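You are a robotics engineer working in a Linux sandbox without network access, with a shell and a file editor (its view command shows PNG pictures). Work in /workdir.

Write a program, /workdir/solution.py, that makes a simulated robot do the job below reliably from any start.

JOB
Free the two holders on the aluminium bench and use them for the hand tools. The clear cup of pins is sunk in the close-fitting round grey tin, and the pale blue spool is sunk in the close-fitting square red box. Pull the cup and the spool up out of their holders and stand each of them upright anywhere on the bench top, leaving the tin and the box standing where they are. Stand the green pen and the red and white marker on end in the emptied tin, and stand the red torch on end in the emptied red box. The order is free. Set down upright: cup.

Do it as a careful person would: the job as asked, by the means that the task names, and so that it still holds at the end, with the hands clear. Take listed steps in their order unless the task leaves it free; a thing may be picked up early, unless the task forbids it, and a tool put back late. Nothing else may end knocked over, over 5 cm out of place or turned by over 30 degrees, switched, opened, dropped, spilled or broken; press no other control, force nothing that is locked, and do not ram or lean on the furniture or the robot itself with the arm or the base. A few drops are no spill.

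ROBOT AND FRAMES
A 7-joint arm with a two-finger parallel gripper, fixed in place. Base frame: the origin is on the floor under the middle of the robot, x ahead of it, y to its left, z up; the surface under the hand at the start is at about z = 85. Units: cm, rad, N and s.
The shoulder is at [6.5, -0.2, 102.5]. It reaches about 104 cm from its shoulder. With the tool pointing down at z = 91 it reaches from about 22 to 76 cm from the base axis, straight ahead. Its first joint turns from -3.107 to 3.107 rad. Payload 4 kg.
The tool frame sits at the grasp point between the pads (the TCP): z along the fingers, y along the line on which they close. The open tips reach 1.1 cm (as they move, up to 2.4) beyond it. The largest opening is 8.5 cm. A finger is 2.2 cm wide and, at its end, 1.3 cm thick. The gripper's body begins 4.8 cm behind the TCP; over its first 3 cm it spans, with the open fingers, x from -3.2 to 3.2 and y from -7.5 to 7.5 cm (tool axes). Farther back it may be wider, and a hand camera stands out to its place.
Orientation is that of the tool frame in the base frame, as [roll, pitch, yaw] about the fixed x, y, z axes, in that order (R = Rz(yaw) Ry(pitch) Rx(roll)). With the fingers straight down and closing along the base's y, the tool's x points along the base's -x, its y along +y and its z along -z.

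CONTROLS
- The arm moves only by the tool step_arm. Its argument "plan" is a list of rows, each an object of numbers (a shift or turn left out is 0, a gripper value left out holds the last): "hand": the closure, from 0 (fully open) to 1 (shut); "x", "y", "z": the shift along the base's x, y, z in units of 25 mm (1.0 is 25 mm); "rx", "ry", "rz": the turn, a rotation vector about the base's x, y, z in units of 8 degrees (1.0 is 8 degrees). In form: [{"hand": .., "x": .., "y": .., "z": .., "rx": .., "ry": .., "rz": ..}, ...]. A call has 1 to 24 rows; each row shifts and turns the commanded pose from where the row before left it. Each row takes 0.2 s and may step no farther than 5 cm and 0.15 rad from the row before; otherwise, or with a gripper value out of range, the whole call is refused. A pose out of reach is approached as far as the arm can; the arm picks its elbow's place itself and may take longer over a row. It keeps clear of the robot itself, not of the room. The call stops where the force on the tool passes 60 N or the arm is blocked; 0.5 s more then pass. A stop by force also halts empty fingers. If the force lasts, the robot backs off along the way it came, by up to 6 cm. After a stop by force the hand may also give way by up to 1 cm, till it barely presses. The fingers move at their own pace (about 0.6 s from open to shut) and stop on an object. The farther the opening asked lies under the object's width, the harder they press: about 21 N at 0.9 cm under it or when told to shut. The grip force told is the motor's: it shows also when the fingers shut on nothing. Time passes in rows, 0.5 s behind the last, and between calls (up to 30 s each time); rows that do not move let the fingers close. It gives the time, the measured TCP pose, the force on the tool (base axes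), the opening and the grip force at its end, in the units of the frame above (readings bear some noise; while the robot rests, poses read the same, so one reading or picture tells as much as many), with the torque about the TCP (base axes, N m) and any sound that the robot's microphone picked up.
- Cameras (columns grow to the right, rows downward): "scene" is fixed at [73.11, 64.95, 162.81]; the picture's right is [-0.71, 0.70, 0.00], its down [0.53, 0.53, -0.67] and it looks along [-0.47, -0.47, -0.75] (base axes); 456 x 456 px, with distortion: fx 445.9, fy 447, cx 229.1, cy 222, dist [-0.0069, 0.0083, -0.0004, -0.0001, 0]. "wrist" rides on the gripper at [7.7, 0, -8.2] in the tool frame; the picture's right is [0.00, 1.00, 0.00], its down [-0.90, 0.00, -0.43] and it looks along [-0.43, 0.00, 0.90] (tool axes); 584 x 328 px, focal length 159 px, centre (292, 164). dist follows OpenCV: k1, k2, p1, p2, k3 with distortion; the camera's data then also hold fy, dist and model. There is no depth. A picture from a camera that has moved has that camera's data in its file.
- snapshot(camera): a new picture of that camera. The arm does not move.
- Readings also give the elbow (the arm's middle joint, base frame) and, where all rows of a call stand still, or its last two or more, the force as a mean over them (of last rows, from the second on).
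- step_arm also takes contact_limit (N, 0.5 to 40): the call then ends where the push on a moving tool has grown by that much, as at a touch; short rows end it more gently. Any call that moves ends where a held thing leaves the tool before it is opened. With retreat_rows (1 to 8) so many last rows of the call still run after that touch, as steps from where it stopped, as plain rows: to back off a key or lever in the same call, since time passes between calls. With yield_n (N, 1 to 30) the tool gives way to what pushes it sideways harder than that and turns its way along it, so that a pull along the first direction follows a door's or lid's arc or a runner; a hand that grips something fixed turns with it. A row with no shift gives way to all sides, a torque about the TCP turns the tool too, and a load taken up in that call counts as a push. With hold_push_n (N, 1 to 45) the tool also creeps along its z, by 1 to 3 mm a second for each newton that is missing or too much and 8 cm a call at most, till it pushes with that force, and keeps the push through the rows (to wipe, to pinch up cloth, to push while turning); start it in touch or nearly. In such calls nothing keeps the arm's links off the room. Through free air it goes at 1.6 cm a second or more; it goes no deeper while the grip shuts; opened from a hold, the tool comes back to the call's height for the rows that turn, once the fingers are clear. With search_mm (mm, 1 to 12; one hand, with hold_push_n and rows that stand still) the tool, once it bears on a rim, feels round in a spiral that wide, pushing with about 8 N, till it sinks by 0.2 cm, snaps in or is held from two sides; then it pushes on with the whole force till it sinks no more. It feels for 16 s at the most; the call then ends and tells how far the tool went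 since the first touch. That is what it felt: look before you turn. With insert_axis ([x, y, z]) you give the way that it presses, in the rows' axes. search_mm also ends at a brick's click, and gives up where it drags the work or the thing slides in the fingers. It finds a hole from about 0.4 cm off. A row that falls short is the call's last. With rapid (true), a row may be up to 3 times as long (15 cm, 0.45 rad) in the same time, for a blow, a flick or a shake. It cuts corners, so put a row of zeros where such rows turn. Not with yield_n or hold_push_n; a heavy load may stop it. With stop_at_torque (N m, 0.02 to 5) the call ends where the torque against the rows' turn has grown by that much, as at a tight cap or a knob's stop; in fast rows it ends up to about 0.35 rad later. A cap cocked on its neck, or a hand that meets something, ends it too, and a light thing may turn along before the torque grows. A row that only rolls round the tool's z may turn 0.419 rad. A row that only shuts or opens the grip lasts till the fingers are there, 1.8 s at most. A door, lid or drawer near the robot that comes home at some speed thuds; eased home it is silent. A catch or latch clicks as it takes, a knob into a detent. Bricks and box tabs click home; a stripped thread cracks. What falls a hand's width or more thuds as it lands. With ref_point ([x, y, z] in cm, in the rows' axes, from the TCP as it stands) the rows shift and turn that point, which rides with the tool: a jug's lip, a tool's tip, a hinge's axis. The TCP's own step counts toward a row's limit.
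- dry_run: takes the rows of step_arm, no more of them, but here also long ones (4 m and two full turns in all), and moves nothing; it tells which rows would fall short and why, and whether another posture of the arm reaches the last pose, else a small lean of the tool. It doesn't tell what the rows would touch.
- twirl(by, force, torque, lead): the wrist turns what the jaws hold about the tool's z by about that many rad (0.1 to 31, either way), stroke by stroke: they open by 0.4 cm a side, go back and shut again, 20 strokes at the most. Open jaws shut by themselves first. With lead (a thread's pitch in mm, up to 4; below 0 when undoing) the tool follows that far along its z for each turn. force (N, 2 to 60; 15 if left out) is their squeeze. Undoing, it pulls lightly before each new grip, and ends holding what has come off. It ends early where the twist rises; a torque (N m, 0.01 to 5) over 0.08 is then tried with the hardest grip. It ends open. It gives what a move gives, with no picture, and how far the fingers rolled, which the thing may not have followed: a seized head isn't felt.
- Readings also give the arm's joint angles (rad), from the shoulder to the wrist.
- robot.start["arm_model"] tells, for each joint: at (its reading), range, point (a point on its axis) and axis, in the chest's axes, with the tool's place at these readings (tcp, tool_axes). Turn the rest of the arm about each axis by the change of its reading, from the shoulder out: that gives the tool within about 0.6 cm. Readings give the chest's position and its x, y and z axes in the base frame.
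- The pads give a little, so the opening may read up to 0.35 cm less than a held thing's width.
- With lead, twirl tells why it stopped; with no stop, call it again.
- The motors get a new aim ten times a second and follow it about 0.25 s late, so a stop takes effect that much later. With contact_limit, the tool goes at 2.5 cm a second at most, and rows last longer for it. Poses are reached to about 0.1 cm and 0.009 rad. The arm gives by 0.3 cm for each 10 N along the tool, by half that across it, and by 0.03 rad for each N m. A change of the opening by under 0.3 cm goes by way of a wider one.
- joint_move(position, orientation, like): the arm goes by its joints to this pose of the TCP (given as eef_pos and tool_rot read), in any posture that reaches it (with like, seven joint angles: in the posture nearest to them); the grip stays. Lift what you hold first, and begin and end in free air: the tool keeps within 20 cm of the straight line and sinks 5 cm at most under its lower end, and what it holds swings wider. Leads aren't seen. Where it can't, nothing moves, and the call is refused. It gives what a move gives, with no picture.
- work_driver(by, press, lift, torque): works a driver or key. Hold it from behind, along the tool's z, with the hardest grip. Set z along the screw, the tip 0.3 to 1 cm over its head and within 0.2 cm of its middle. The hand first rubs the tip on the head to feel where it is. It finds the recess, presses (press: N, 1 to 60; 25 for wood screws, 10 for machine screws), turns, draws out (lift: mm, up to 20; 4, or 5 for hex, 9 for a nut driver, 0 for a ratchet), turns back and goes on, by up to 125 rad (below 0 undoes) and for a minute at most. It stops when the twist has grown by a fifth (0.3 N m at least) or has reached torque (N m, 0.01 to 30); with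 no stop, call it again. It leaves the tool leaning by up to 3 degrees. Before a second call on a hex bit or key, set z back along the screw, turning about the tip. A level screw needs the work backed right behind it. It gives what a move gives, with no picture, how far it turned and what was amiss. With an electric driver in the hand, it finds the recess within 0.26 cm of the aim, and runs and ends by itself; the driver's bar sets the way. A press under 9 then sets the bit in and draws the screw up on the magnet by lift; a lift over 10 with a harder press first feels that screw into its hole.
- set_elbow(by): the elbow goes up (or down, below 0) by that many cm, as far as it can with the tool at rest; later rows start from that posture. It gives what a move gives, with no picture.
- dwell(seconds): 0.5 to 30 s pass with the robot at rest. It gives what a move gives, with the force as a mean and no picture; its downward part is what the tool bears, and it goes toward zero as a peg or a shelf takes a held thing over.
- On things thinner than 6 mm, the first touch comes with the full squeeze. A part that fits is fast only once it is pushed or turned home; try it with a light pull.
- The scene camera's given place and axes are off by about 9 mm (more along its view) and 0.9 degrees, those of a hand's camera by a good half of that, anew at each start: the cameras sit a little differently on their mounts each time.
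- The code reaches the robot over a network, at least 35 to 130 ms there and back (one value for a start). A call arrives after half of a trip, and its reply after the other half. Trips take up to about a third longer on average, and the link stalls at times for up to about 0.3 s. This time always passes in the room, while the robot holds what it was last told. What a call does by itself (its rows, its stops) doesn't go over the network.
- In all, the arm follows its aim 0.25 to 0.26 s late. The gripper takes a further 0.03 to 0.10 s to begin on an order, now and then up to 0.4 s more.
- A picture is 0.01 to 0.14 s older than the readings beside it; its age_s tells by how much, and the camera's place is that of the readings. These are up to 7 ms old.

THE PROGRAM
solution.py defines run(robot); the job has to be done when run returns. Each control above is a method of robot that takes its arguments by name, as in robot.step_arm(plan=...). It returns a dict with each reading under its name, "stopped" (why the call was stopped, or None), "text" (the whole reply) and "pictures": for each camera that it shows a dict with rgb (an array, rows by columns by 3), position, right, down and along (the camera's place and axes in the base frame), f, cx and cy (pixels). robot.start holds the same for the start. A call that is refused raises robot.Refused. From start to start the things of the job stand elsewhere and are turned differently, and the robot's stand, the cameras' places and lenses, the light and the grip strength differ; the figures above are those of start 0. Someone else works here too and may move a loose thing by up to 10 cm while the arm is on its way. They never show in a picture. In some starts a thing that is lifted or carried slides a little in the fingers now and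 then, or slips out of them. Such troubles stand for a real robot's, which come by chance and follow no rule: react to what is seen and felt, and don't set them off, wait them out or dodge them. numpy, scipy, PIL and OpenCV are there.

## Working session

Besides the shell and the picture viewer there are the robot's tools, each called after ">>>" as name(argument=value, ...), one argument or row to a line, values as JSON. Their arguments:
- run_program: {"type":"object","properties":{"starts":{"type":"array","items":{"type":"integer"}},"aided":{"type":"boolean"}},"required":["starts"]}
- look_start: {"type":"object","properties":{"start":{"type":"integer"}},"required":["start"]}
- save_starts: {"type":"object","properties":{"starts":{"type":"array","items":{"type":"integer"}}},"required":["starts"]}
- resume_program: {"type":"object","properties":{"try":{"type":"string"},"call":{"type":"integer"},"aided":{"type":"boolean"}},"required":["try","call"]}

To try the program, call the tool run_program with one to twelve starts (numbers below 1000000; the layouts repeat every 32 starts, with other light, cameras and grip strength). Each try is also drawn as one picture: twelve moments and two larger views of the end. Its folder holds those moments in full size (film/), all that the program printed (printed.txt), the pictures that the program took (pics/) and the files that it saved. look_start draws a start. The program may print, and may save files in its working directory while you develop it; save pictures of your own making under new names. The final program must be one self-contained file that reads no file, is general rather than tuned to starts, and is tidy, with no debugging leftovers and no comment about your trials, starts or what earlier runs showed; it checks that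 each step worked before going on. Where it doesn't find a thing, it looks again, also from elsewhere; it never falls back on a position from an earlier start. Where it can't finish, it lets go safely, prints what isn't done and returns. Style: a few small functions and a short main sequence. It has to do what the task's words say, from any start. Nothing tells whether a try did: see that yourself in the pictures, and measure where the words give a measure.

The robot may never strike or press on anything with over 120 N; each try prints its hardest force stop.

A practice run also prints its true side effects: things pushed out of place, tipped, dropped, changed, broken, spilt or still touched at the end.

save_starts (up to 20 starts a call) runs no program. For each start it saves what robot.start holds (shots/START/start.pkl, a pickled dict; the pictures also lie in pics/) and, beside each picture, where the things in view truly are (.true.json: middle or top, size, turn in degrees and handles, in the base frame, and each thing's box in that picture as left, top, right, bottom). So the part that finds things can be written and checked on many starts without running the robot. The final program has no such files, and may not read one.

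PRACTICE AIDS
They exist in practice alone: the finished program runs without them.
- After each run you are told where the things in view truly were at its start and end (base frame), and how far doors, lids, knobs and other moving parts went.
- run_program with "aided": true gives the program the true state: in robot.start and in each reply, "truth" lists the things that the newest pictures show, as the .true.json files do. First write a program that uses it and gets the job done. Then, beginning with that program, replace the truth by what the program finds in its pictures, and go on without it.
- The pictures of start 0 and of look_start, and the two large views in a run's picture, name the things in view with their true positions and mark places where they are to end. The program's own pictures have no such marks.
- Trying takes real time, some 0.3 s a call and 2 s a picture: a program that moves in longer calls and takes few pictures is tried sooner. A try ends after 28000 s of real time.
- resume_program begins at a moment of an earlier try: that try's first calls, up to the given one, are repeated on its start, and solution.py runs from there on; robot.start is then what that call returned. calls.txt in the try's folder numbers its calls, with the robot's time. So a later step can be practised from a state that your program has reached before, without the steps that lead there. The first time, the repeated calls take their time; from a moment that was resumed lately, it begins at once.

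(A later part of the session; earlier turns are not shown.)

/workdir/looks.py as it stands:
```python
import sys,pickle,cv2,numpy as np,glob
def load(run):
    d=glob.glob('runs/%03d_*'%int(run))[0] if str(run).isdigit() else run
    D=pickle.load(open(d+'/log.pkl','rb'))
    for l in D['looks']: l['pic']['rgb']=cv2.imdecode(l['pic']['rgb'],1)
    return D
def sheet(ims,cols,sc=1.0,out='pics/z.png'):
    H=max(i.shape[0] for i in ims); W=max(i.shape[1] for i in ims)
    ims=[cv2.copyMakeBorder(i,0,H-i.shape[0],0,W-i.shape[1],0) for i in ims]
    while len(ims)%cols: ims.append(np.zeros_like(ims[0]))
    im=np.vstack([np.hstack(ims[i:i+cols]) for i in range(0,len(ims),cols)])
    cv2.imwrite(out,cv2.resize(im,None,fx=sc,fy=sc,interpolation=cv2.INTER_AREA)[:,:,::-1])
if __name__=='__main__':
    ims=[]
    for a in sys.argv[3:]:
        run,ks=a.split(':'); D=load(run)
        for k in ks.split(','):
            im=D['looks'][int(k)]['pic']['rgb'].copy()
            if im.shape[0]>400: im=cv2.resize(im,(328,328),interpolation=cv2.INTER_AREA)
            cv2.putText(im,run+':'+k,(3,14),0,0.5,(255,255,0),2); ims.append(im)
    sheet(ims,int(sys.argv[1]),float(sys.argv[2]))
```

```bash
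cd /workdir && python summ.py 16; grep -v CAL runs/016_start27/log.txt | cut -c1-170 | sed -n 1,170p
```

```text
10: cu0- sp0- to30d pe10d ma20u [Done.] cpu46 cu93.5 sp94.5 to102.1 pe99.5 ma98.9
11: cu0- sp0- to30d pe0- ma0- [Done.] cpu48 cu93.5 sp94.5 to102.1 pe99.5 ma98.9
15: cu0- low1.18 sp0- [spool: slip] sp0- to30d pe20d ma20u [Done.] cpu78 cu93.5 sp94.5 to102.1 pe99.5 ma98.9
16: cu0- sp0- to30d pe10d SLIDE[-0.9, 0.1, 0.2] h14.2 dz-1.0 low0.98 ins1.0 ma0- [Done.] cpu49 cu93.5 sp94.5 to102.1 pe99.5 ma98.9
17: cu0- sp0- [spool: slip] to10d [torch: slip] to10d [pen: the fingers did not close on it] pe0- [pen: slip] pe0- [pen: aux] pe10u ma20u [Not put in place: spool.] cpu157 cu93.5 sp92.2 to102.1 pe99.5 ma98.9
19: cu0- sp0- to30d pe0- [pen: slip] pe0- [pen: slip] [pen: the fingers did not close on it] pe10d ma10d [Done.] cpu110 cu93.5 sp94.5 to102.1 pe99.5 ma98.9
20: cu0- sp0- to30u pe15u [pen: aux] pe10d ma0- [Done.] cpu73 cu93.5 sp94.5 to102.1 pe99.5 ma98.9
21: cu0- sp10u to30d pe20u ma20d [Done.] cpu52 cu93.5 sp94.5 to102.1 pe99.5 ma98.9
24: cu0- low0.79 sp0- to0- pe30d ma20d [Done.] cpu49 cu93.5 sp94.5 to102.1 pe99.5 ma98.9
25: cu0- low1.16 sp0- to30d pe30d ma30d [Done.] cpu51 cu93.5 sp94.5 to102.1 pe99.5 ma98.9
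26: cu0- sp10u to10d pe20u ma0- [Done.] cpu53 cu93.5 sp94.5 to102.1 pe99.5 ma98.9
27: cu0- sp10u to20d SLIDE[-0.1, -0.2, 2.0] h16.6 dz-0.7 pe30d ma20d SLIDE[1.0, 0.2, 1.9] h13.4 dz0.4 [torch: the fingers met something] [torch: the fingers met something] [torch: there is no way to get at the torch] [torch: the torch could not be reached] [torch: the fingers met something] [torch: there is no way to get at the torch] [torch: the torch could not be reached] [Not put in place: torch.] cpu203 cu93.5 sp94.5 to95.1 pe96.5 ma97.5
     grip 0.00 t1 [40.8, 18.8, 111.1] w 8.52 F [0.0, -0.0, 0.0] q [-0.0, 0.3, -0.7, 1.4, 0.2, 1.5, 2.5]  
     join 0 t4 [45.9, 15.3, 112.7] w 8.52 F [0.0, 0.0, 0.0] q [-0.0, 0.3, -0.5, 1.3, 0.1, 1.5, 1.6]  LIKE 0.03
     join 0 t7 [50.5, 10.6, 115.0] w 8.52 F [-1.0, -1.0, 1.0] q [0.0, 0.2, -0.3, 1.3, 0.1, 1.5, 0.8]  LIKE 0.02
     join 0 t10 [54.3, 4.8, 118.0] w 8.52 F [-1.0, 1.0, -0.0] q [0.1, 0.2, -0.0, 1.2, -0.0, 1.5, 0.0]  LIKE 0.02
     join 0 t13 [35.0, 12.0, 118.0] w 8.52 F [1.0, 0.0, -1.0] q [0.4, -0.2, -0.0, 1.6, -0.0, 1.5, 0.0]  LIKE 0.00
     join 0 t16 [46.3, 33.5, 118.0] w 8.52 F [0.0, -1.0, 0.0] q [0.7, 0.3, 0.0, 1.0, 0.0, 1.5, 0.0]  LIKE 0.01
     join 0 t19 [23.2, 26.1, 118.0] w 8.52 F [-1.0, 0.0, -0.0] q [0.9, -0.2, -0.1, 1.6, -0.0, 1.5, 0.0]  LIKE 0.06
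     join 0 t22 [19.4, 46.2, 118.0] w 8.52 F [-0.0, 0.0, -1.0] q [1.2, 0.2, -0.1, 1.2, 0.0, 1.5, -0.0]  LIKE 0.08
  FIND box look 4 n 5 [64.6, 29.4, 0.8] fit 0.86 err [0.15, 0.23] 1 
  FIND tin look 4 n 5 [48.7, 35.0, -0.1] fit 1.00 err [-0.2, 0.24] 0 
  FIND torch look 4 n 5 [63.5, -0.2, 4.5] fit 0.89 err [0.13, 0.27] 1 
  FIND pen look 4 n 5 [22.1, 26.7, 1.6] fit 0.78 err [-0.29, -0.03] -0 
  FIND marker look 4 n 5 [23.4, 60.2, 4.8] fit 0.88 err [-0.13, 0.26] 1 
     join 0 t44 [29.6, 45.1, 114.4] w 8.52 F [1.0, 1.0, -0.0] q [1.1, 0.4, -0.0, 1.1, 0.0, 1.5, -0.7]  LIKE 0.02
     join 0 t46 [39.7, 41.2, 110.5] w 8.52 F [0.0, -1.0, -0.0] q [0.9, 0.5, -0.0, 1.1, 0.0, 1.5, -1.3]  LIKE 0.01
     join 0 t49 [48.7, 35.0, 106.2] w 8.52 F [1.0, 0.0, 0.0] q [0.7, 0.6, 0.0, 1.0, -0.0, 1.6, -2.0]  LIKE 0.02
     grip 0.00 t50 [48.7, 35.0, 106.2] w 8.52 F [-0.0, -1.0, -0.0] q [0.7, 0.6, 0.0, 1.0, -0.0, 1.6, -2.0]  
  FIND tin look 5 n 1 [49.1, 34.6, -0.1] fit 1.00 err [0.23, -0.22] 0 
     grip 0.00 t52 [48.7, 35.0, 106.2] w 8.52 F [0.0, -0.0, 1.0] q [0.7, 0.6, 0.0, 1.0, -0.0, 1.6, -2.0]  
     step 2 t55 [49.4, 34.6, 98.7] w 8.52 F [-0.0, 0.0, -0.0] q [0.7, 0.6, 0.0, 1.2, -0.0, 1.4, -2.0]  
  FIND tin look 6 n 1 [49.0, 34.7, 0.0] fit 0.91 err [0.06, -0.14] 0 
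     step 1 t57 [48.8, 34.6, 97.3] w 8.52 F [0.0, 1.0, 0.0] q [0.7, 0.6, 0.0, 1.2, -0.0, 1.3, -2.0]  
     step 11 t60 [48.8, 34.7, 94.0] w 8.52 F [1.0, -1.0, -0.0] q [0.7, 0.7, 0.0, 1.3, -0.0, 1.2, -2.0]  
     grip 1.00 t62 [48.9, 34.8, 94.1] w 6.09 F [0.0, -0.0, 0.0] q [0.7, 0.7, 0.0, 1.3, -0.0, 1.2, -2.0]  
  HELD cup 6.09 tilt 0 cam -
     step 21 t66 [48.9, 11.5, 96.0] w 6.05 F [-1.0, -1.0, -0.0] q [0.4, 0.4, 0.2, 1.6, -0.1, 1.1, -1.9]  
     step 24 t70 [48.8, 12.0, 93.7] w 6.05 F [0.0, -1.0, 0.0] q [0.4, 0.4, 0.1, 1.7, -0.1, 1.0, -1.9] stopped in row 13: the force on the tool changed by as much  
  LOWER 0.08 True
     grip 0.00 t71 [48.8, 12.1, 93.7] w 8.53 F [-0.0, -1.0, 0.0] q [0.4, 0.4, 0.1, 1.7, -0.1, 1.0, -1.9]  
     step 4 t72 [48.9, 11.9, 98.6] w 8.53 F [0.0, 1.0, 0.0] q [0.4, 0.4, 0.2, 1.6, -0.1, 1.2, -1.9]  
     step 2 t73 [49.0, 11.9, 104.6] w 8.53 F [0.0, 0.0, -0.0] q [0.4, 0.3, 0.2, 1.5, -0.0, 1.4, -1.9]  
  FIND tin look 7 n 1 [48.9, 34.6, -0.0] fit 1.00 err [0.03, -0.17] 0 
  FIND pins look 7 n 1 [49.1, 11.5, -0.1] fit 0.96 err [0.19, -0.46] 0 
  TRUTH cup [48.9, 12.0, 89.3] yaw -72.0 tilt 0 z [85.0, 93.5]
  TRUTH tin [48.9, 34.8, 88.5] yaw -45.0 tilt 0 z [85.0, 92.0]
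     join 0 t77 [55.5, 17.4, 105.7] w 8.53 F [-1.0, 0.0, 0.0] q [0.4, 0.5, 0.1, 1.2, -0.0, 1.4, -1.3]  LIKE 0.02
     join 0 t80 [60.7, 23.5, 106.1] w 8.53 F [-0.0, -0.0, -0.0] q [0.4, 0.6, 0.0, 0.9, -0.0, 1.5, -0.6]  LIKE 0.02
     join 0 t82 [64.7, 29.4, 106.0] w 8.53 F [0.0, -1.0, 0.0] q [0.5, 0.8, -0.0, 0.7, -0.0, 1.5, 0.1]  LIKE 0.00
     grip 0.00 t83 [64.7, 29.4, 106.0] w 8.53 F [-0.0, 0.0, -0.0] q [0.5, 0.8, -0.0, 0.7, -0.0, 1.5, 0.1]  
  FIND box look 8 n 1 [64.3, 29.0, 0.8] fit 0.77 err [-0.19, -0.17] 1 
     grip 0.00 t85 [64.7, 29.4, 106.0] w 8.53 F [0.0, -1.0, -1.0] q [0.5, 0.8, -0.0, 0.7, -0.0, 1.5, 0.1]  
     step 2 t88 [64.4, 29.1, 98.6] w 8.53 F [0.0, -0.0, 1.0] q [0.4, 0.8, -0.0, 1.0, -0.0, 1.3, 0.1]  
  FIND box look 9 n 1 [64.3, 29.1, 0.8] fit 0.73 err [-0.23, -0.15] -0 
     step 1 t90 [64.2, 29.1, 96.9] w 8.53 F [-1.0, 0.0, 0.0] q [0.5, 0.8, -0.0, 1.0, -0.0, 1.2, 0.1]  
     step 10 t92 [64.3, 29.0, 93.9] w 8.53 F [-0.0, 1.0, 0.0] q [0.4, 0.8, -0.0, 1.1, -0.0, 1.1, 0.1]  
     grip 1.00 t94 [64.3, 29.0, 94.0] w 6.67 F [0.0, 0.0, 0.0] q [0.4, 0.8, -0.0, 1.1, -0.0, 1.1, 0.1]  
  HELD spool 6.67 tilt 10 cam up
     step 19 t99 [64.3, 41.5, 95.3] w 6.67 F [0.0, -0.0, 0.0] q [0.6, 1.0, -0.0, 0.6, 0.0, 1.4, 0.1]  
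     step 22 t102 [64.2, 41.5, 93.7] w 6.65 F [-0.0, 0.0, -1.0] q [0.6, 1.0, -0.0, 0.7, 0.0, 1.3, 0.1] stopped in row 12: the force on the tool changed by as much  
  LOWER 0.21 True
     grip 0.00 t103 [64.2, 41.5, 93.7] w 8.52 F [0.0, 0.0, -0.0] q [0.6, 1.0, -0.0, 0.7, 0.0, 1.3, 0.1]  
     step 4 t104 [64.2, 41.5, 98.5] w 8.52 F [-0.0, -0.0, -0.0] q [0.6, 1.0, -0.0, 0.5, 0.0, 1.5, 0.1]  
     step 2 t105 [62.2, 39.9, 104.5] w 8.52 F [0.0, 0.0, 0.0] q [0.6, 0.9, -0.0, 0.5, 0.0, 1.6, 0.1]  
  FIND box look 10 n 1 [64.4, 29.0, 0.7] fit 0.56 err [-0.09, -0.22] -5 
  FIND flange look 10 n 1 [64.4, 41.5, -0.1] fit 1.00 err [0.0, -0.14] 0 
  TRUTH spool [64.4, 41.6, 89.7] yaw -38.0 tilt 0 z [85.0, 94.5]
  TRUTH box [64.5, 29.2, 87.9] yaw -45.0 tilt 0 z [85.0, 90.7]
     join 0 t111 [66.9, 17.8, 101.7] w 8.52 F [0.0, 0.0, -1.0] q [0.2, 0.8, 0.0, 0.8, -0.2, 1.5, -0.7]  LIKE 0.03
     join 0 t114 [63.2, -2.2, 99.6] w 8.52 F [0.0, 0.0, 0.0] q [-0.2, 0.7, 0.0, 1.1, -0.4, 1.4, -1.4]  LIKE 0.03
     grip 0.00 t115 [63.1, -2.1, 99.7] w 8.52 F [1.0, -0.0, -0.0] q [-0.2, 0.7, 0.0, 1.1, -0.4, 1.4, -1.4]  
  FIND torch look 11 n 1 [63.5, -0.6, 4.5] fit 0.93 err [0.1, -0.11] 1 
     grip 0.36 t117 [63.1, -2.1, 99.6] w 5.43 F [-0.0, -0.0, -0.0] q [-0.2, 0.7, 0.0, 1.1, -0.4, 1.4, -1.4]  
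     step 2 t120 [63.2, -2.6, 92.1] w 5.43 F [-0.0, 0.0, 0.0] q [-0.2, 0.7, 0.0, 1.3, -0.4, 1.2, -1.4]  
  FIND torch look 12 n 1 [63.5, -0.6, 4.5] fit 0.94 err [0.14, -0.08] 1 
     step 1 t123 [63.2, -2.6, 90.7] w 5.43 F [-0.0, 0.0, -0.0] q [-0.2, 0.7, 0.0, 1.3, -0.4, 1.2, -1.4]  
     step 11 t126 [63.1, -2.5, 87.7] w 5.43 F [-0.0, 0.0, -0.0] q [-0.2, 0.8, 0.0, 1.3, -0.4, 1.1, -1.3]  
     grip 1.00 t127 [63.1, -2.5, 87.8] w 2.96 F [-0.0, -0.0, 0.0] q [-0.2, 0.8, 0.0, 1.3, -0.4, 1.1, -1.3]  
  HELD torch 2.96 tilt 20 cam dn
     step 6 t129 [63.1, -2.4, 92.7] w 2.96 F [-0.0, -1.0, -3.0] q [-0.2, 0.7, 0.0, 1.3, -0.4, 1.2, -1.4]  
     join 0 t130 [63.9, -2.5, 99.5] w 2.96 F [-0.0, 0.0, -2.0] q [-0.2, 0.6, 0.0, 1.3, -0.4, 1.2, -1.4]  LIKE 0.01
     join 0 t133 [70.0, 2.2, 97.5] w 2.96 F [-1.0, 0.0, -2.0] q [-0.0, 0.5, -0.0, 1.6, -0.2, 0.5, -1.0]  LIKE 0.00
     join 0 t136 [71.5, 13.0, 102.4] w 3.02 F [-1.0, 0.0, -2.0] q [0.2, 0.4, 0.0, 1.9, 0.1, -0.1, -0.6]  LIKE 0.09
     join 0 t139 [62.8, 28.4, 111.5] w 3.02 F [0.0, -0.0, -2.0] q [0.4, 0.3, -0.0, 2.2, 0.2, -0.8, -0.1]  LIKE 0.01
     join 0 t140 [63.5, 28.5, 103.9] w 3.02 F [-0.0, 0.0, -3.0] q [0.4, 0.5, -0.0, 2.2, 0.2, -0.8, -0.1]  LIKE 0.01
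  SLIDE torch [-0.1, -0.2, 2.0] h 16.6 dz -0.7
     step 1 t141 [63.5, 28.6, 103.9] w 3.02 F [0.0, 1.0, -2.0] q [0.4, 0.5, -0.0, 2.2, 0.2, -0.8, -0.1]  
     step 15 t144 [63.4, 28.6, 98.1] w 3.02 F [-0.0, 0.0, -2.0] q [0.4, 0.6, -0.0, 2.2, 0.1, -1.0, -0.0]  
     step 1 t145 [63.5, 28.6, 98.1] w 3.02 F [-1.0, -1.0, -2.0] q [0.4, 0.6, -0.0, 2.2, 0.1, -1.0, -0.0]  
     step 19 t149 [63.4, 28.6, 95.3] w 3.02 F [1.0, 0.0, -0.0] q [0.4, 0.7, -0.0, 2.2, 0.1, -1.0, -0.0] stopped in row 18: the force on the tool changed by as much  
  LOWER -0.35 True
  INSERT torch True -0.3
     grip 0.42 t150 [63.4, 28.6, 95.3] w 4.88 F [-0.0, -0.0, -0.0] q [0.4, 0.7, -0.0, 2.2, 0.1, -1.0, -0.0]  
     step 5 t152 [57.6, 25.2, 97.3] w 4.88 F [-0.0, 0.0, 0.0] q [0.4, 0.6, -0.0, 2.4, 0.2, -1.1, -0.0]  
     step 3 t153 [57.6, 25.2, 106.3] w 4.88 F [0.0, -1.0, -0.0] q [0.3, 0.3, -0.1, 2.3, 0.2, -0.8, -0.1]  
     grip 0.00 t154 [57.6, 25.2, 106.3] w 8.49 F [-0.0, 0.0, 0.0] q [0.3, 0.3, -0.1, 2.3, 0.2, -0.8, -0.1]  
  STAND torch look 14 [-0.3, -0.4, 1.6, 0.2] fit 0.56 True
  TRUTH torch [69.0, 32.6, 89.7] yaw 32.0 tilt 141 z [84.1, 95.2]
  TRUTH box [61.3, 26.7, 87.9] yaw -52.0 tilt 0 z [85.0, 90.7]
     join 0 t157 [56.5, 24.9, 114.8] w 8.49 F [-0.0, -1.0, 0.0] q [0.3, 0.2, -0.1, 2.3, 0.2, -0.8, -0.1]  LIKE 0.01
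     join 0 t161 [50.6, 35.1, 102.6] w 8.49 F [-1.0, 0.0, 0.0] q [0.6, 0.2, -0.0, 2.0, 0.2, 0.0, 0.1]  LIKE 0.03
     join 0 t164 [37.0, 36.9, 97.1] w 8.49 F [1.0, 0.0, 1.0] q [0.9, 0.3, -0.0, 1.7, 0.2, 0.8, 0.2]  LIKE 0.02
     join 0 t167 [22.2, 31.8, 103.0] w 8.49 F [-0.0, 0.0, -0.0] q [1.2, 0.4, 0.0, 1.5, 0.2, 1.7, 0.3]  LIKE 0.01
     join 0 t168 [22.2, 31.7, 99.8] w 8.49 F [-0.0, -0.0, -0.0] q [1.2, 0.5, 0.0, 1.5, 0.2, 1.7, 0.3]  LIKE 0.01
     grip 0.00 t169 [22.2, 31.7, 99.8] w 8.49 F [-0.0, -0.0, 1.0] q [1.2, 0.5, 0.0, 1.5, 0.2, 1.7, 0.3]  
  FIND pen look 15 n 1 [22.2, 26.7, 1.5] fit 0.72 err [-0.22, -0.04] -0 
     grip 0.58 t171 [22.2, 31.7, 99.8] w 3.52 F [1.0, 0.0, -0.0] q [1.2, 0.5, 0.0, 1.5, 0.2, 1.7, 0.3]  
     step 2 t175 [22.2, 31.7, 92.4] w 3.52 F [-0.0, -0.0, -1.0] q [1.2, 0.6, -0.0, 1.6, 0.2, 1.5, 0.3]  
  FIND pen look 16 n 1 [22.2, 26.8, 1.5] fit 0.71 err [-0.23, 0.11] -0 
     step 1 t177 [22.4, 31.7, 90.7] w 3.52 F [0.0, -0.0, 1.0] q [1.2, 0.6, -0.0, 1.6, 0.2, 1.4, 0.3]  
     step 10 t179 [22.4, 32.0, 87.6] w 3.52 F [0.0, 0.0, -0.0] q [1.2, 0.7, -0.0, 1.6, 0.2, 1.4, 0.2]  
     grip 1.00 t181 [22.3, 32.0, 87.6] w 0.9 F [-0.0, 1.0, 1.0] q [1.2, 0.7, -0.0, 1.6, 0.2, 1.4, 0.2]  
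  HELD pen 0.9 tilt 30 cam dn
     step 6 t183 [22.3, 32.0, 92.6] w 0.9 F [0.0, 0.0, 1.0] q [1.2, 0.6, -0.0, 1.6, 0.2, 1.5, 0.3]  
     join 0 t184 [22.5, 32.4, 94.8] w 0.9 F [-0.0, 0.0, 0.0] q [1.2, 0.5, -0.0, 1.6, 0.2, 1.5, 0.3]  LIKE 0.01
     join 0 t188 [30.2, 36.8, 100.0] w 0.9 F [1.0, 0.0, -0.0] q [0.7, 0.6, -0.0, 1.4, -0.3, 1.5, 1.1]  LIKE 0.01
     join 0 t191 [47.9, 35.3, 111.9] w 0.9 F [0.0, 0.0, -1.0] q [0.2, 0.6, -0.1, 1.2, -0.8, 1.6, 1.9]  LIKE 0.05
     join 0 t192 [48.5, 35.5, 107.4] w 0.9 F [0.0, 0.0, -0.0] q [0.2, 0.7, -0.1, 1.2, -0.8, 1.6, 1.9]  LIKE 0.05
  SLIDE pen [-0.1, 0.2, 0.1] h 14.2 dz -0.3
     step 1 t193 [48.6, 35.4, 107.4] w 0.9 F [1.0, 0.0, -0.0] q [0.2, 0.7, -0.1, 1.2, -0.8, 1.6, 1.9]  
     step 18 t197 [48.6, 35.4, 100.4] w 0.9 F [1.0, 0.0, 1.0] q [0.2, 0.7, -0.1, 1.3, -0.8, 1.5, 2.1]  
     step 6 t199 [47.7, 36.7, 100.3] w 0.9 F [0.0, 0.0, -0.0] q [0.3, 0.7, -0.1, 1.3, -0.8, 1.4, 2.1]  
     step 19 t203 [47.9, 36.6, 98.0] w 0.9 F [0.0, -0.0, 1.0] q [0.2, 0.8, -0.1, 1.3, -0.8, 1.4, 2.1] stopped in row 15: the force on the tool changed by as much  
  LOWER 0.21 True
  INSERT pen True 0.2
     grip 0.64 t204 [47.9, 36.6, 98.0] w 3.11 F [1.0, 0.0, 0.0] q [0.2, 0.8, -0.1, 1.3, -0.8, 1.4, 2.1]  
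     step 5 t205 [50.7, 32.1, 102.4] w 3.11 F [-0.0, -0.0, -0.0] q [0.2, 0.7, -0.1, 1.2, -0.8, 1.6, 2.1]  
     step 3 t207 [50.6, 31.8, 111.6] w 3.11 F [1.0, -0.0, -0.0] q [0.2, 0.7, -0.1, 1.0, -0.8, 1.7, 1.9]  
     grip 0.00 t208 [50.6, 31.8, 111.5] w 8.54 F [-0.0, 0.0, -0.0] q [0.2, 0.7, -0.1, 1.0, -0.8, 1.7, 1.9]  
  STAND pen look 18 [-1.8, 2.8, -1.6, 2.5] fit 0.67 True
  TRUTH pen [47.4, 37.8, 92.4] yaw 120.0 tilt 80 z [85.3, 99.5]
  TRUTH tin [48.7, 35.1, 88.5] yaw -45.0 tilt 0 z [85.0, 92.0]
     join 0 t212 [46.5, 37.3, 111.2] w 8.54 F [0.0, -0.0, 0.0] q [0.3, 0.6, -0.1, 1.1, -0.7, 1.6, 1.1]  LIKE 0.01
     join 0 t216 [41.7, 43.1, 107.8] w 8.54 F [0.0, 0.0, 1.0] q [0.6, 0.5, -0.0, 1.2, -0.6, 1.4, 0.2]  LIKE 0.02
     join 0 t220 [36.3, 48.0, 105.2] w 8.54 F [-0.0, -0.0, 0.0] q [0.8, 0.5, -0.0, 1.3, -0.5, 1.2, -0.7]  LIKE 0.02
     join 0 t223 [30.4, 52.2, 100.3] w 8.54 F [0.0, 1.0, 0.0] q [1.0, 0.5, 0.0, 1.4, -0.3, 1.1, -1.7]  LIKE 0.03
     join 0 t226 [23.7, 55.7, 99.8] w 8.54 F [0.0, 1.0, -0.0] q [1.2, 0.5, 0.0, 1.5, -0.2, 0.9, -2.6]  LIKE 0.01
     grip 0.00 t227 [23.7, 55.7, 99.8] w 8.54 F [-0.0, -0.0, 0.0] q [1.2, 0.5, 0.0, 1.5, -0.2, 0.9, -2.6]  
  FIND marker look 19 n 1 [23.8, 59.9, 4.8] fit 0.78 err [0.28, -0.05] 0 
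     grip 0.50 t229 [23.6, 55.7, 99.8] w 4.29 F [-0.0, -0.0, 0.0] q [1.2, 0.5, 0.0, 1.5, -0.2, 0.9, -2.6]  
     step 2 t233 [24.2, 55.4, 92.3] w 4.29 F [0.0, 1.0, 0.0] q [1.2, 0.6, -0.0, 1.6, -0.2, 0.7, -2.5]  
  FIND marker look 20 n 1 [23.7, 59.8, 4.8] fit 0.74 err [0.17, -0.05] 0 
     step 1 t234 [23.9, 55.3, 90.8] w 4.29 F [-0.0, -0.0, 0.0] q [1.2, 0.6, -0.0, 1.6, -0.2, 0.7, -2.5]  
     step 11 t237 [23.8, 55.5, 87.7] w 4.29 F [0.0, 0.0, 0.0] q [1.2, 0.6, -0.0, 1.6, -0.3, 0.6, -2.5]  
     grip 1.00 t240 [23.8, 55.5, 87.7] w 2.01 F [0.0, -0.0, -1.0] q [1.2, 0.6, -0.0, 1.6, -0.3, 0.6, -2.5]  
  HELD marker 2.01 tilt 20 cam dn
     step 6 t241 [23.9, 55.5, 92.8] w 2.01 F [1.0, 0.0, -0.0] q [1.2, 0.5, 0.0, 1.6, -0.2, 0.7, -2.5]  
     join 0 t245 [28.3, 51.0, 98.5] w 2.01 F [0.0, 0.0, -0.0] q [1.0, 0.4, -0.0, 1.6, -0.4, 0.8, -1.7]  LIKE 0.03
     join 0 t248 [31.6, 46.8, 100.2] w 2.01 F [0.0, 1.0, -0.0] q [0.8, 0.4, -0.0, 1.7, -0.6, 0.9, -0.9]  LIKE 0.05
     join 0 t251 [34.6, 43.3, 101.6] w 2.01 F [-1.0, -1.0, 0.0] q [0.6, 0.4, 0.0, 1.7, -0.8, 1.0, -0.1]  LIKE 0.01
     join 0 t254 [38.2, 40.2, 104.4] w 2.01 F [0.0, -0.0, -0.0] q [0.4, 0.4, -0.0, 1.8, -1.0, 1.1, 0.7]  LIKE 0.02
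     join 0 t257 [42.1, 36.4, 112.1] w 2.01 F [-0.0, -0.0, -0.0] q [0.2, 0.3, -0.0, 1.8, -1.2, 1.2, 1.5]  LIKE 0.04
     join 0 t260 [46.9, 31.6, 116.6] w 2.01 F [1.0, 0.0, -0.0] q [0.0, 0.3, -0.1, 1.8, -1.4, 1.3, 2.3]  LIKE 0.04
     join 0 t262 [48.9, 31.7, 106.0] w 2.01 F [0.0, 0.0, -1.0] q [0.0, 0.5, -0.1, 1.8, -1.3, 1.3, 2.3]  LIKE 0.05
  SLIDE marker [1.0, 0.2, 1.9] h 13.4 dz 0.4
     step 1 t263 [48.9, 31.7, 106.1] w 2.01 F [-0.0, 0.0, -1.0] q [0.0, 0.5, -0.1, 1.8, -1.3, 1.3, 2.3]  
     step 18 t267 [49.1, 31.7, 99.2] w 2.01 F [0.0, -1.0, 0.0] q [0.0, 0.7, -0.0, 1.9, -1.4, 1.2, 2.5]  
     step 1 t268 [49.0, 31.7, 99.1] w 2.01 F [-0.0, 1.0, 0.0] q [0.0, 0.7, -0.0, 1.9, -1.4, 1.2, 2.5]  
     step 20 t272 [48.9, 31.6, 96.0] w 2.01 F [-1.0, 0.0, 1.0] q [0.0, 0.7, -0.1, 1.9, -1.4, 1.2, 2.6] stopped in row 18: the force on the tool changed by as much  
  LOWER -0.46 True
  INSERT marker True -0.5
     grip 0.55 t273 [48.9, 31.7, 96.0] w 3.8 F [-0.0, -0.0, -0.0] q [0.0, 0.7, -0.1, 1.9, -1.4, 1.2, 2.6]  
     step 5 t275 [48.9, 25.1, 98.6] w 3.8 F [1.0, -1.0, 0.0] q [-0.1, 0.7, -0.0, 1.9, -1.3, 1.3, 2.6]  
     step 3 t276 [49.0, 25.2, 107.6] w 3.8 F [0.0, 1.0, 1.0] q [-0.1, 0.5, -0.0, 1.8, -1.2, 1.4, 2.3]  
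     grip 0.00 t277 [49.0, 25.2, 107.5] w 8.51 F [-0.0, -0.0, 0.0] q [-0.1, 0.5, -0.0, 1.8, -1.2, 1.4, 2.3]  
  STAND marker look 22 [-2.8, -1.0, -0.0, 2.8] fit 0.82 True
  TRUTH marker [46.9, 34.4, 91.3] yaw -126.0 tilt 121 z [85.1, 97.5]
  TRUTH tin [48.7, 35.1, 88.5] yaw -46.0 tilt 0 z [85.0, 92.0]
     grip 0.00 t279 [49.0, 25.2, 107.5] w 8.51 F [0.0, 1.0, -0.0] q [-0.1, 0.5, -0.0, 1.8, -1.2, 1.4, 2.3]  
     join 0 t282 [45.0, 24.2, 105.8] w 8.51 F [-0.0, -0.0, -0.0] q [0.0, 0.4, -0.0, 1.7, -0.8, 1.4, 1.5]  LIKE 0.02
     join 0 t285 [46.9, 19.4, 107.3] w 8.51 F [-0.0, -1.0, 0.0] q [0.2, 0.3, 0.0, 1.5, -0.4, 1.4, 0.8]  LIKE 0.02
     join 0 t288 [52.3, 14.1, 115.0] w 8.51 F [-0.0, 1.0, -0.0] q [0.3, 0.2, 0.0, 1.3, -0.0, 1.4, 0.0]  LIKE 0.01
     join 0 t290 [32.0, 17.5, 115.0] w 8.51 F [-0.0, 0.0, 1.0] q [0.5, -0.2, -0.0, 1.7, -0.0, 1.4, 0.0]  LIKE 0.04
     join 0 t293 [38.8, 40.8, 115.0] w 8.51 F [0.0, -0.0, -0.0] q [0.9, 0.3, -0.0, 1.2, 0.0, 1.4, 0.0]  LIKE 0.03
     join 0 t295 [17.7, 28.8, 115.0] w 8.51 F [0.0, -1.0, -0.0] q [1.2, -0.2, 0.0, 1.7, -0.0, 1.4, 0.0]  LIKE 0.01
     join 0 t297 [9.8, 47.9, 114.9] w 8.51 F [1.0, 1.0, 0.0] q [1.5, 0.2, -0.0, 1.3, 0.0, 1.4, 0.0]  LIKE 0.03
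  FIND box look 27 n 5 [61.2, 26.9, 0.7] fit 0.90 err [-0.12, 0.21] 0 
  FIND tin look 27 n 5 [48.4, 35.3, -0.0] fit 0.99 err [-0.32, 0.22] 0 
  STAND torch look 27 [1.3, 0.5, 0.8, 0.8] fit 0.26 False
  TRUTH torch [69.0, 32.6, 89.7] yaw 32.0 tilt 141 z [84.1, 95.2]
  TRUTH box [61.3, 26.7, 87.9] yaw -52.0 tilt 0 z [85.0, 90.7]
```

View /workdir/runs/016_start27/film.png

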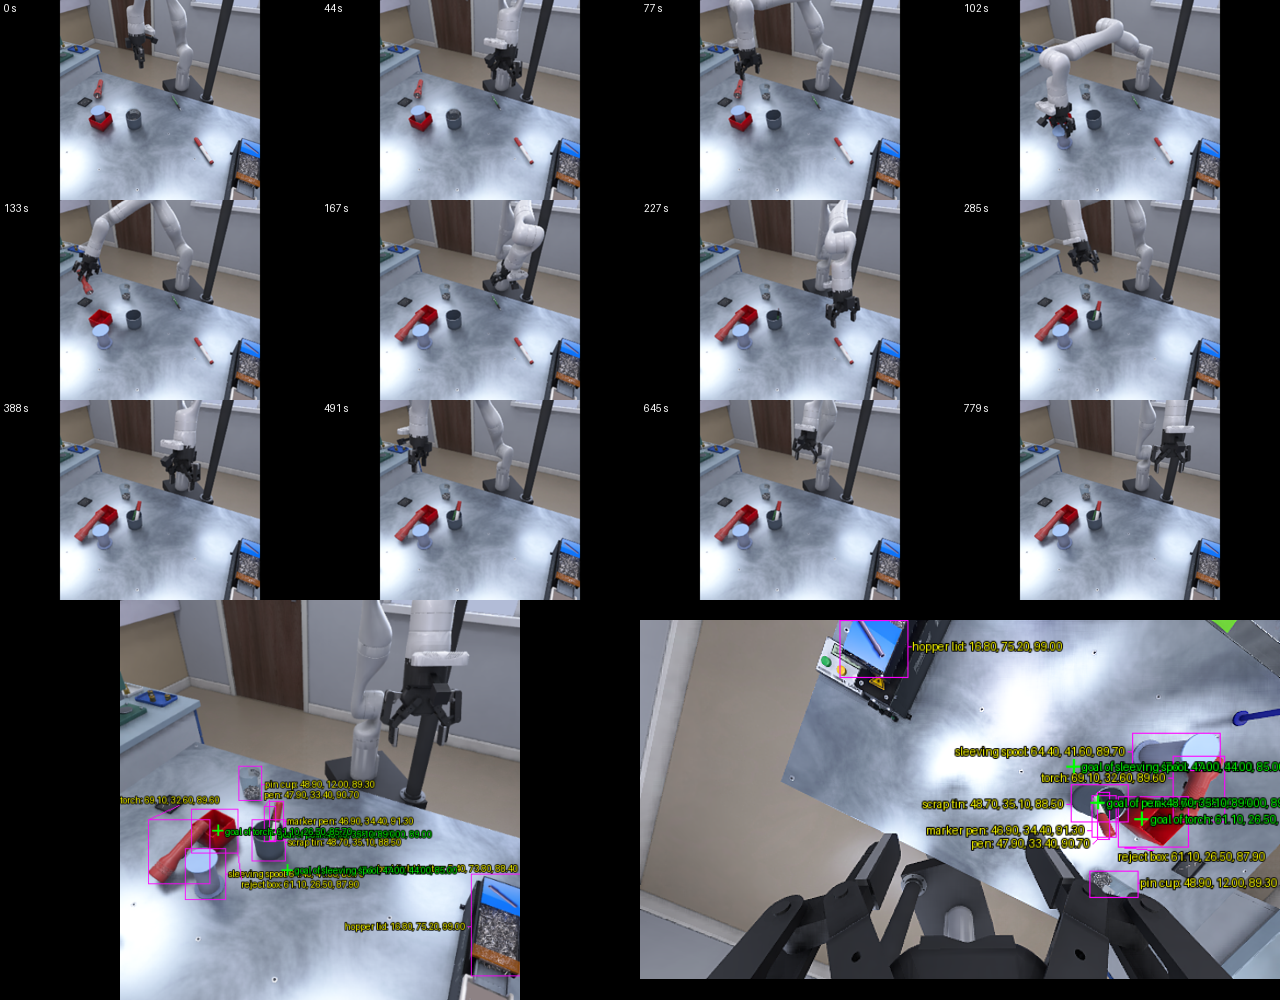

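```bash
cd /workdir && grep -v CAL runs/016_start17/log.txt | cut -c1-170 | sed -n 36,75p; grep -n -B3 -A12 "HELD spool" runs/016_start15/log.txt | cut -c1-170 | head -40; python looks.py 2 1 runs/016_start27:13,14,21,22
```

```text
     grip 0.00 t71 [57.6, 29.0, 106.0] w 8.52 F [0.0, 0.0, 0.0] q [0.5, 0.7, 0.0, 0.8, -0.0, 1.7, -1.0]  
  FIND box look 8 n 1 [57.4, 28.9, 0.8] fit 0.71 err [0.08, -0.08] -0 
     grip 0.00 t72 [57.6, 29.0, 106.0] w 8.52 F [0.0, 0.0, -0.0] q [0.5, 0.7, 0.0, 0.8, -0.0, 1.7, -1.0]  
     step 2 t76 [57.2, 28.7, 98.4] w 8.52 F [-1.0, -0.0, 0.0] q [0.5, 0.7, 0.0, 1.0, -0.0, 1.4, -1.0]  
  FIND box look 9 n 1 [57.3, 28.9, 0.8] fit 0.70 err [0.04, -0.07] -1 
     step 1 t78 [57.4, 29.0, 97.0] w 8.52 F [-0.0, 0.0, 0.0] q [0.5, 0.7, 0.0, 1.0, -0.0, 1.4, -1.0]  
     step 11 t81 [57.4, 29.0, 93.9] w 8.52 F [-0.0, -1.0, -1.0] q [0.5, 0.8, -0.0, 1.1, 0.0, 1.3, -1.0]  
     grip 1.00 t82 [57.4, 29.0, 94.0] w 6.67 F [0.0, -1.0, 1.0] q [0.5, 0.7, -0.0, 1.1, 0.0, 1.3, -1.0]  
  HELD spool 6.67 tilt 0 cam -
     step 19 t88 [52.8, 45.4, 95.3] w 0.0 F [-0.0, 0.0, 1.0] q [0.8, 0.9, -0.0, 0.7, 0.0, 1.5, -1.0] stopped in row 19: the held thing left the tool; the command 
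  PRINT spool: it slipped out of the fingers
     dwel 0 t90 [52.8, 45.4, 95.3] w 0.0 F [-0.0, 1.0, 1.0] q [0.8, 0.9, -0.0, 0.7, 0.0, 1.5, -1.0]  
     step 3 t91 [51.2, 43.7, 105.3] w 0.0 F [0.0, 0.0, -1.0] q [0.8, 0.9, -0.0, 0.5, 0.0, 1.8, -1.0]  
     grip 0.00 t93 [51.2, 43.7, 105.3] w 8.52 F [0.0, 0.0, 1.0] q [0.8, 0.9, -0.0, 0.5, 0.0, 1.8, -1.0]  
     join 0 t95 [30.0, 51.4, 111.9] w 8.52 F [-0.0, 0.0, 1.0] q [1.1, 0.5, -0.1, 0.9, 0.0, 1.6, -0.5]  LIKE 0.04
  REFUSED joint_move it found no way there; nothing moved [1.5, 0.2, -0.0, 1.3, -0.0, 1.4, 0.0]
     step 7 t97 [9.9, 47.9, 115.1] w 8.52 F [-0.0, 1.0, -1.0] q [1.3, 0.2, -0.3, 1.3, 0.1, 1.4, -0.1]  
     join 0 t100 [17.8, 28.9, 115.0] w 8.52 F [0.0, -0.0, 0.0] q [1.2, -0.2, -0.0, 1.7, -0.0, 1.4, 0.0]  LIKE 0.02
     join 0 t102 [38.9, 40.7, 115.0] w 8.52 F [-0.0, 0.0, -0.0] q [0.9, 0.3, 0.0, 1.2, -0.0, 1.4, 0.0]  LIKE 0.02
     join 0 t104 [32.0, 17.4, 115.0] w 8.52 F [0.0, -0.0, 0.0] q [0.6, -0.2, 0.0, 1.7, -0.0, 1.4, 0.0]  LIKE 0.01
     join 0 t107 [52.4, 14.2, 115.0] w 8.52 F [0.0, -0.0, 2.0] q [0.3, 0.2, 0.0, 1.3, -0.0, 1.4, 0.0]  LIKE 0.04
  FIND box look 14 n 5 [57.5, 29.2, 0.8] fit 0.81 err [0.17, 0.18] -0 
  FIND tin look 14 n 5 [42.2, 34.8, 0.0] fit 0.99 err [0.52, 0.18] 0 
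  FIND flange look 14 n 5 [52.5, 50.0, -0.0] fit 0.13 err [4.04, 18.97] 0 NONE
  STAND torch look 14 [-1.1, -0.4, -0.4, 1.4] fit 0.30 False
  TRUTH torch [43.4, -5.5, 87.2] yaw -39.0 tilt 0 z [85.0, 89.4]
  TRUTH box [57.3, 29.0, 87.9] yaw -45.0 tilt 0 z [85.0, 90.7]
  FIND torch look 14 n 5 [43.5, -5.5, 2.5] fit 0.87 err [0.15, -0.01] -0 
  STAND pen look 14 [-2.1, -2.2, 0.7, -2.9] fit 0.34 False
  TRUTH pen [34.9, 48.5, 85.5] yaw -43.0 tilt 0 z [85.0, 86.0]
  TRUTH tin [41.7, 34.6, 88.5] yaw -45.0 tilt 0 z [85.0, 92.0]
  FIND pen look 14 n 5 [35.6, 48.8, 5.5] fit 0.93 err [0.74, 0.26] -1 
  STAND marker look 14 [1.9, 2.1, -2.2, -1.5] fit 0.19 False
  TRUTH marker [9.9, 54.0, 85.9] yaw -99.0 tilt 0 z [85.0, 86.8]
  TRUTH tin [41.7, 34.6, 88.5] yaw -45.0 tilt 0 z [85.0, 92.0]
  FIND marker look 14 n 5 [10.4, 54.6, 4.6] fit 0.92 err [0.52, 0.63] -0 
     join 0 t136 [50.8, 7.2, 109.7] w 8.52 F [0.0, 1.0, 0.0] q [0.2, 0.2, -0.0, 1.5, 0.0, 1.2, 0.8]  LIKE 0.04
     join 0 t139 [47.3, 0.8, 104.5] w 8.52 F [1.0, -0.0, -0.0] q [0.0, 0.1, -0.1, 1.7, 0.1, 1.1, 1.6]  LIKE 0.08
     join 0 t142 [42.2, -4.3, 99.6] w 8.52 F [0.0, -0.0, 0.0] q [-0.1, 0.1, -0.1, 1.9, 0.1, 1.0, 2.4]  LIKE 0.09
     grip 0.00 t143 [42.2, -4.3, 99.6] w 8.52 F [1.0, -0.0, -0.0] q [-0.1, 0.1, -0.1, 1.9, 0.1, 1.0, 2.4]  
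48-     step 1 t78 [55.7, 24.8, 97.1] w 8.49 F [-1.0, -0.0, 0.0] q [0.5, 0.6, 0.0, 1.2, -0.0, 1.3, -1.0]  
49-     step 11 t81 [56.0, 25.0, 93.8] w 8.49 F [0.0, -0.0, 0.0] q [0.5, 0.7, 0.0, 1.2, -0.0, 1.2, -1.0]  
50-     grip 1.00 t83 [56.0, 25.0, 93.9] w 6.67 F [-0.0, -0.0, 0.0] q [0.5, 0.7, 0.0, 1.2, -0.0, 1.2, -1.0]  
51:  HELD spool 6.67 tilt 0 cam -
52-     step 21 t86 [56.0, 25.1, 101.4] w 0.0 F [-1.0, 4.0, -0.0] q [0.5, 0.6, 0.0, 1.1, -0.0, 1.4, -1.0] stopped in row 13: the held thing left the tool; the command 
53-  PRINT spool: it slipped out of the fingers
54-     dwel 0 t88 [56.1, 24.9, 101.4] w 0.0 F [-0.0, -0.0, 0.0] q [0.5, 0.6, 0.0, 1.1, -0.0, 1.4, -1.0]  
55-     step 2 t90 [56.0, 24.9, 107.2] w 0.0 F [-0.0, 0.0, -0.0] q [0.5, 0.6, 0.0, 0.9, -0.0, 1.6, -1.0]  
56-     grip 0.00 t91 [56.0, 24.9, 107.2] w 8.49 F [-0.0, 0.0, 0.0] q [0.5, 0.6, 0.0, 0.9, -0.0, 1.6, -1.0]  
57-     join 0 t93 [54.8, 19.4, 111.7] w 8.49 F [-1.0, -0.0, -0.0] q [0.4, 0.4, 0.0, 1.1, 0.0, 1.5, -0.5]  LIKE 0.02
58-     join 0 t95 [52.4, 14.2, 115.0] w 8.49 F [0.0, 0.0, 0.0] q [0.3, 0.2, -0.0, 1.3, 0.0, 1.4, 0.0]  LIKE 0.01
59-     join 0 t97 [32.1, 17.5, 115.0] w 8.49 F [-1.0, -0.0, 0.0] q [0.5, -0.2, -0.0, 1.7, -0.0, 1.4, 0.0]  LIKE 0.06
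60-     join 0 t100 [38.9, 40.8, 115.0] w 8.49 F [-0.0, 0.0, 1.0] q [0.9, 0.3, -0.0, 1.2, 0.0, 1.4, -0.0]  LIKE 0.03
61-     join 0 t102 [17.7, 28.9, 115.0] w 8.49 F [1.0, -0.0, -0.0] q [1.2, -0.2, 0.0, 1.7, -0.0, 1.4, 0.0]  LIKE 0.01
62-  REFUSED joint_move it found no way there; nothing moved [1.5, 0.2, -0.0, 1.3, -0.0, 1.4, 0.0]
63-     step 5 t105 [10.2, 47.9, 115.1] w 8.49 F [1.0, 0.0, -0.0] q [1.3, 0.2, -0.3, 1.3, 0.1, 1.4, -0.0]  
--
82-     step 1 t144 [55.3, 24.2, 97.0] w 8.49 F [-1.0, -0.0, 1.0] q [0.5, 0.6, 0.0, 1.2, -0.0, 1.3, -1.0]  
83-     step 11 t146 [55.3, 24.2, 94.0] w 8.49 F [0.0, 1.0, -0.0] q [0.5, 0.7, 0.0, 1.3, -0.0, 1.2, -1.0]  
84-     grip 1.00 t148 [55.2, 24.2, 94.0] w 6.67 F [1.0, -0.0, 2.0] q [0.5, 0.6, 0.0, 1.3, -0.0, 1.2, -1.0]  
85:  HELD spool 6.67 tilt 0 cam -
86-     step 19 t152 [55.2, 41.2, 95.5] w 6.67 F [-0.0, 0.0, -1.0] q [0.7, 0.9, -0.0, 0.7, 0.0, 1.5, -1.0]  
87-     step 23 t155 [55.2, 41.2, 93.7] w 6.67 F [-1.0, 0.0, 0.0] q [0.7, 0.9, -0.0, 0.8, 0.0, 1.5, -1.0] stopped in row 13: the force on the tool changed by as much  
88-  LOWER 0.11 True
89-     grip 0.00 t156 [55.2, 41.2, 93.7] w 8.52 F [0.0, -0.0, 0.0] q [0.7, 0.9, -0.0, 0.8, 0.0, 1.5, -1.0]  
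90-     step 4 t158 [55.3, 40.9, 98.6] w 8.52 F [1.0, 1.0, -1.0] q [0.7, 0.9, -0.0, 0.7, 0.0, 1.6, -1.0]  
91-     step 2 t159 [54.6, 40.3, 104.7] w 8.48 F [0.0, 0.0, 0.0] q [0.7, 0.9, -0.0, 0.5, 0.0, 1.8, -1.0]  
92-  FIND box look 17 n 1 [55.3, 23.9, 0.8] fit 0.90 err [-0.09, -0.21] -1 
93-  FIND flange look 17 n 1 [55.4, 41.1, 0.0] fit 0.97 err [-0.03, 0.09] 0 
94-  TRUTH spool [55.4, 41.0, 89.7] yaw -24.0 tilt 0 z [85.0, 94.5]
95-  TRUTH box [55.4, 24.1, 87.9] yaw -45.0 tilt 0 z [85.0, 90.7]
96-     join 0 t164 [54.9, 10.5, 99.7] w 8.51 F [0.0, -0.0, 0.0] q [-0.1, 0.7, 0.0, 1.2, -0.4, 1.6, -0.9]  LIKE 0.00
97-     grip 0.00 t164 [54.9, 10.5, 99.7] w 8.48 F [0.0, 1.0, -0.0] q [-0.1, 0.7, 0.0, 1.2, -0.4, 1.6, -0.9]  
```

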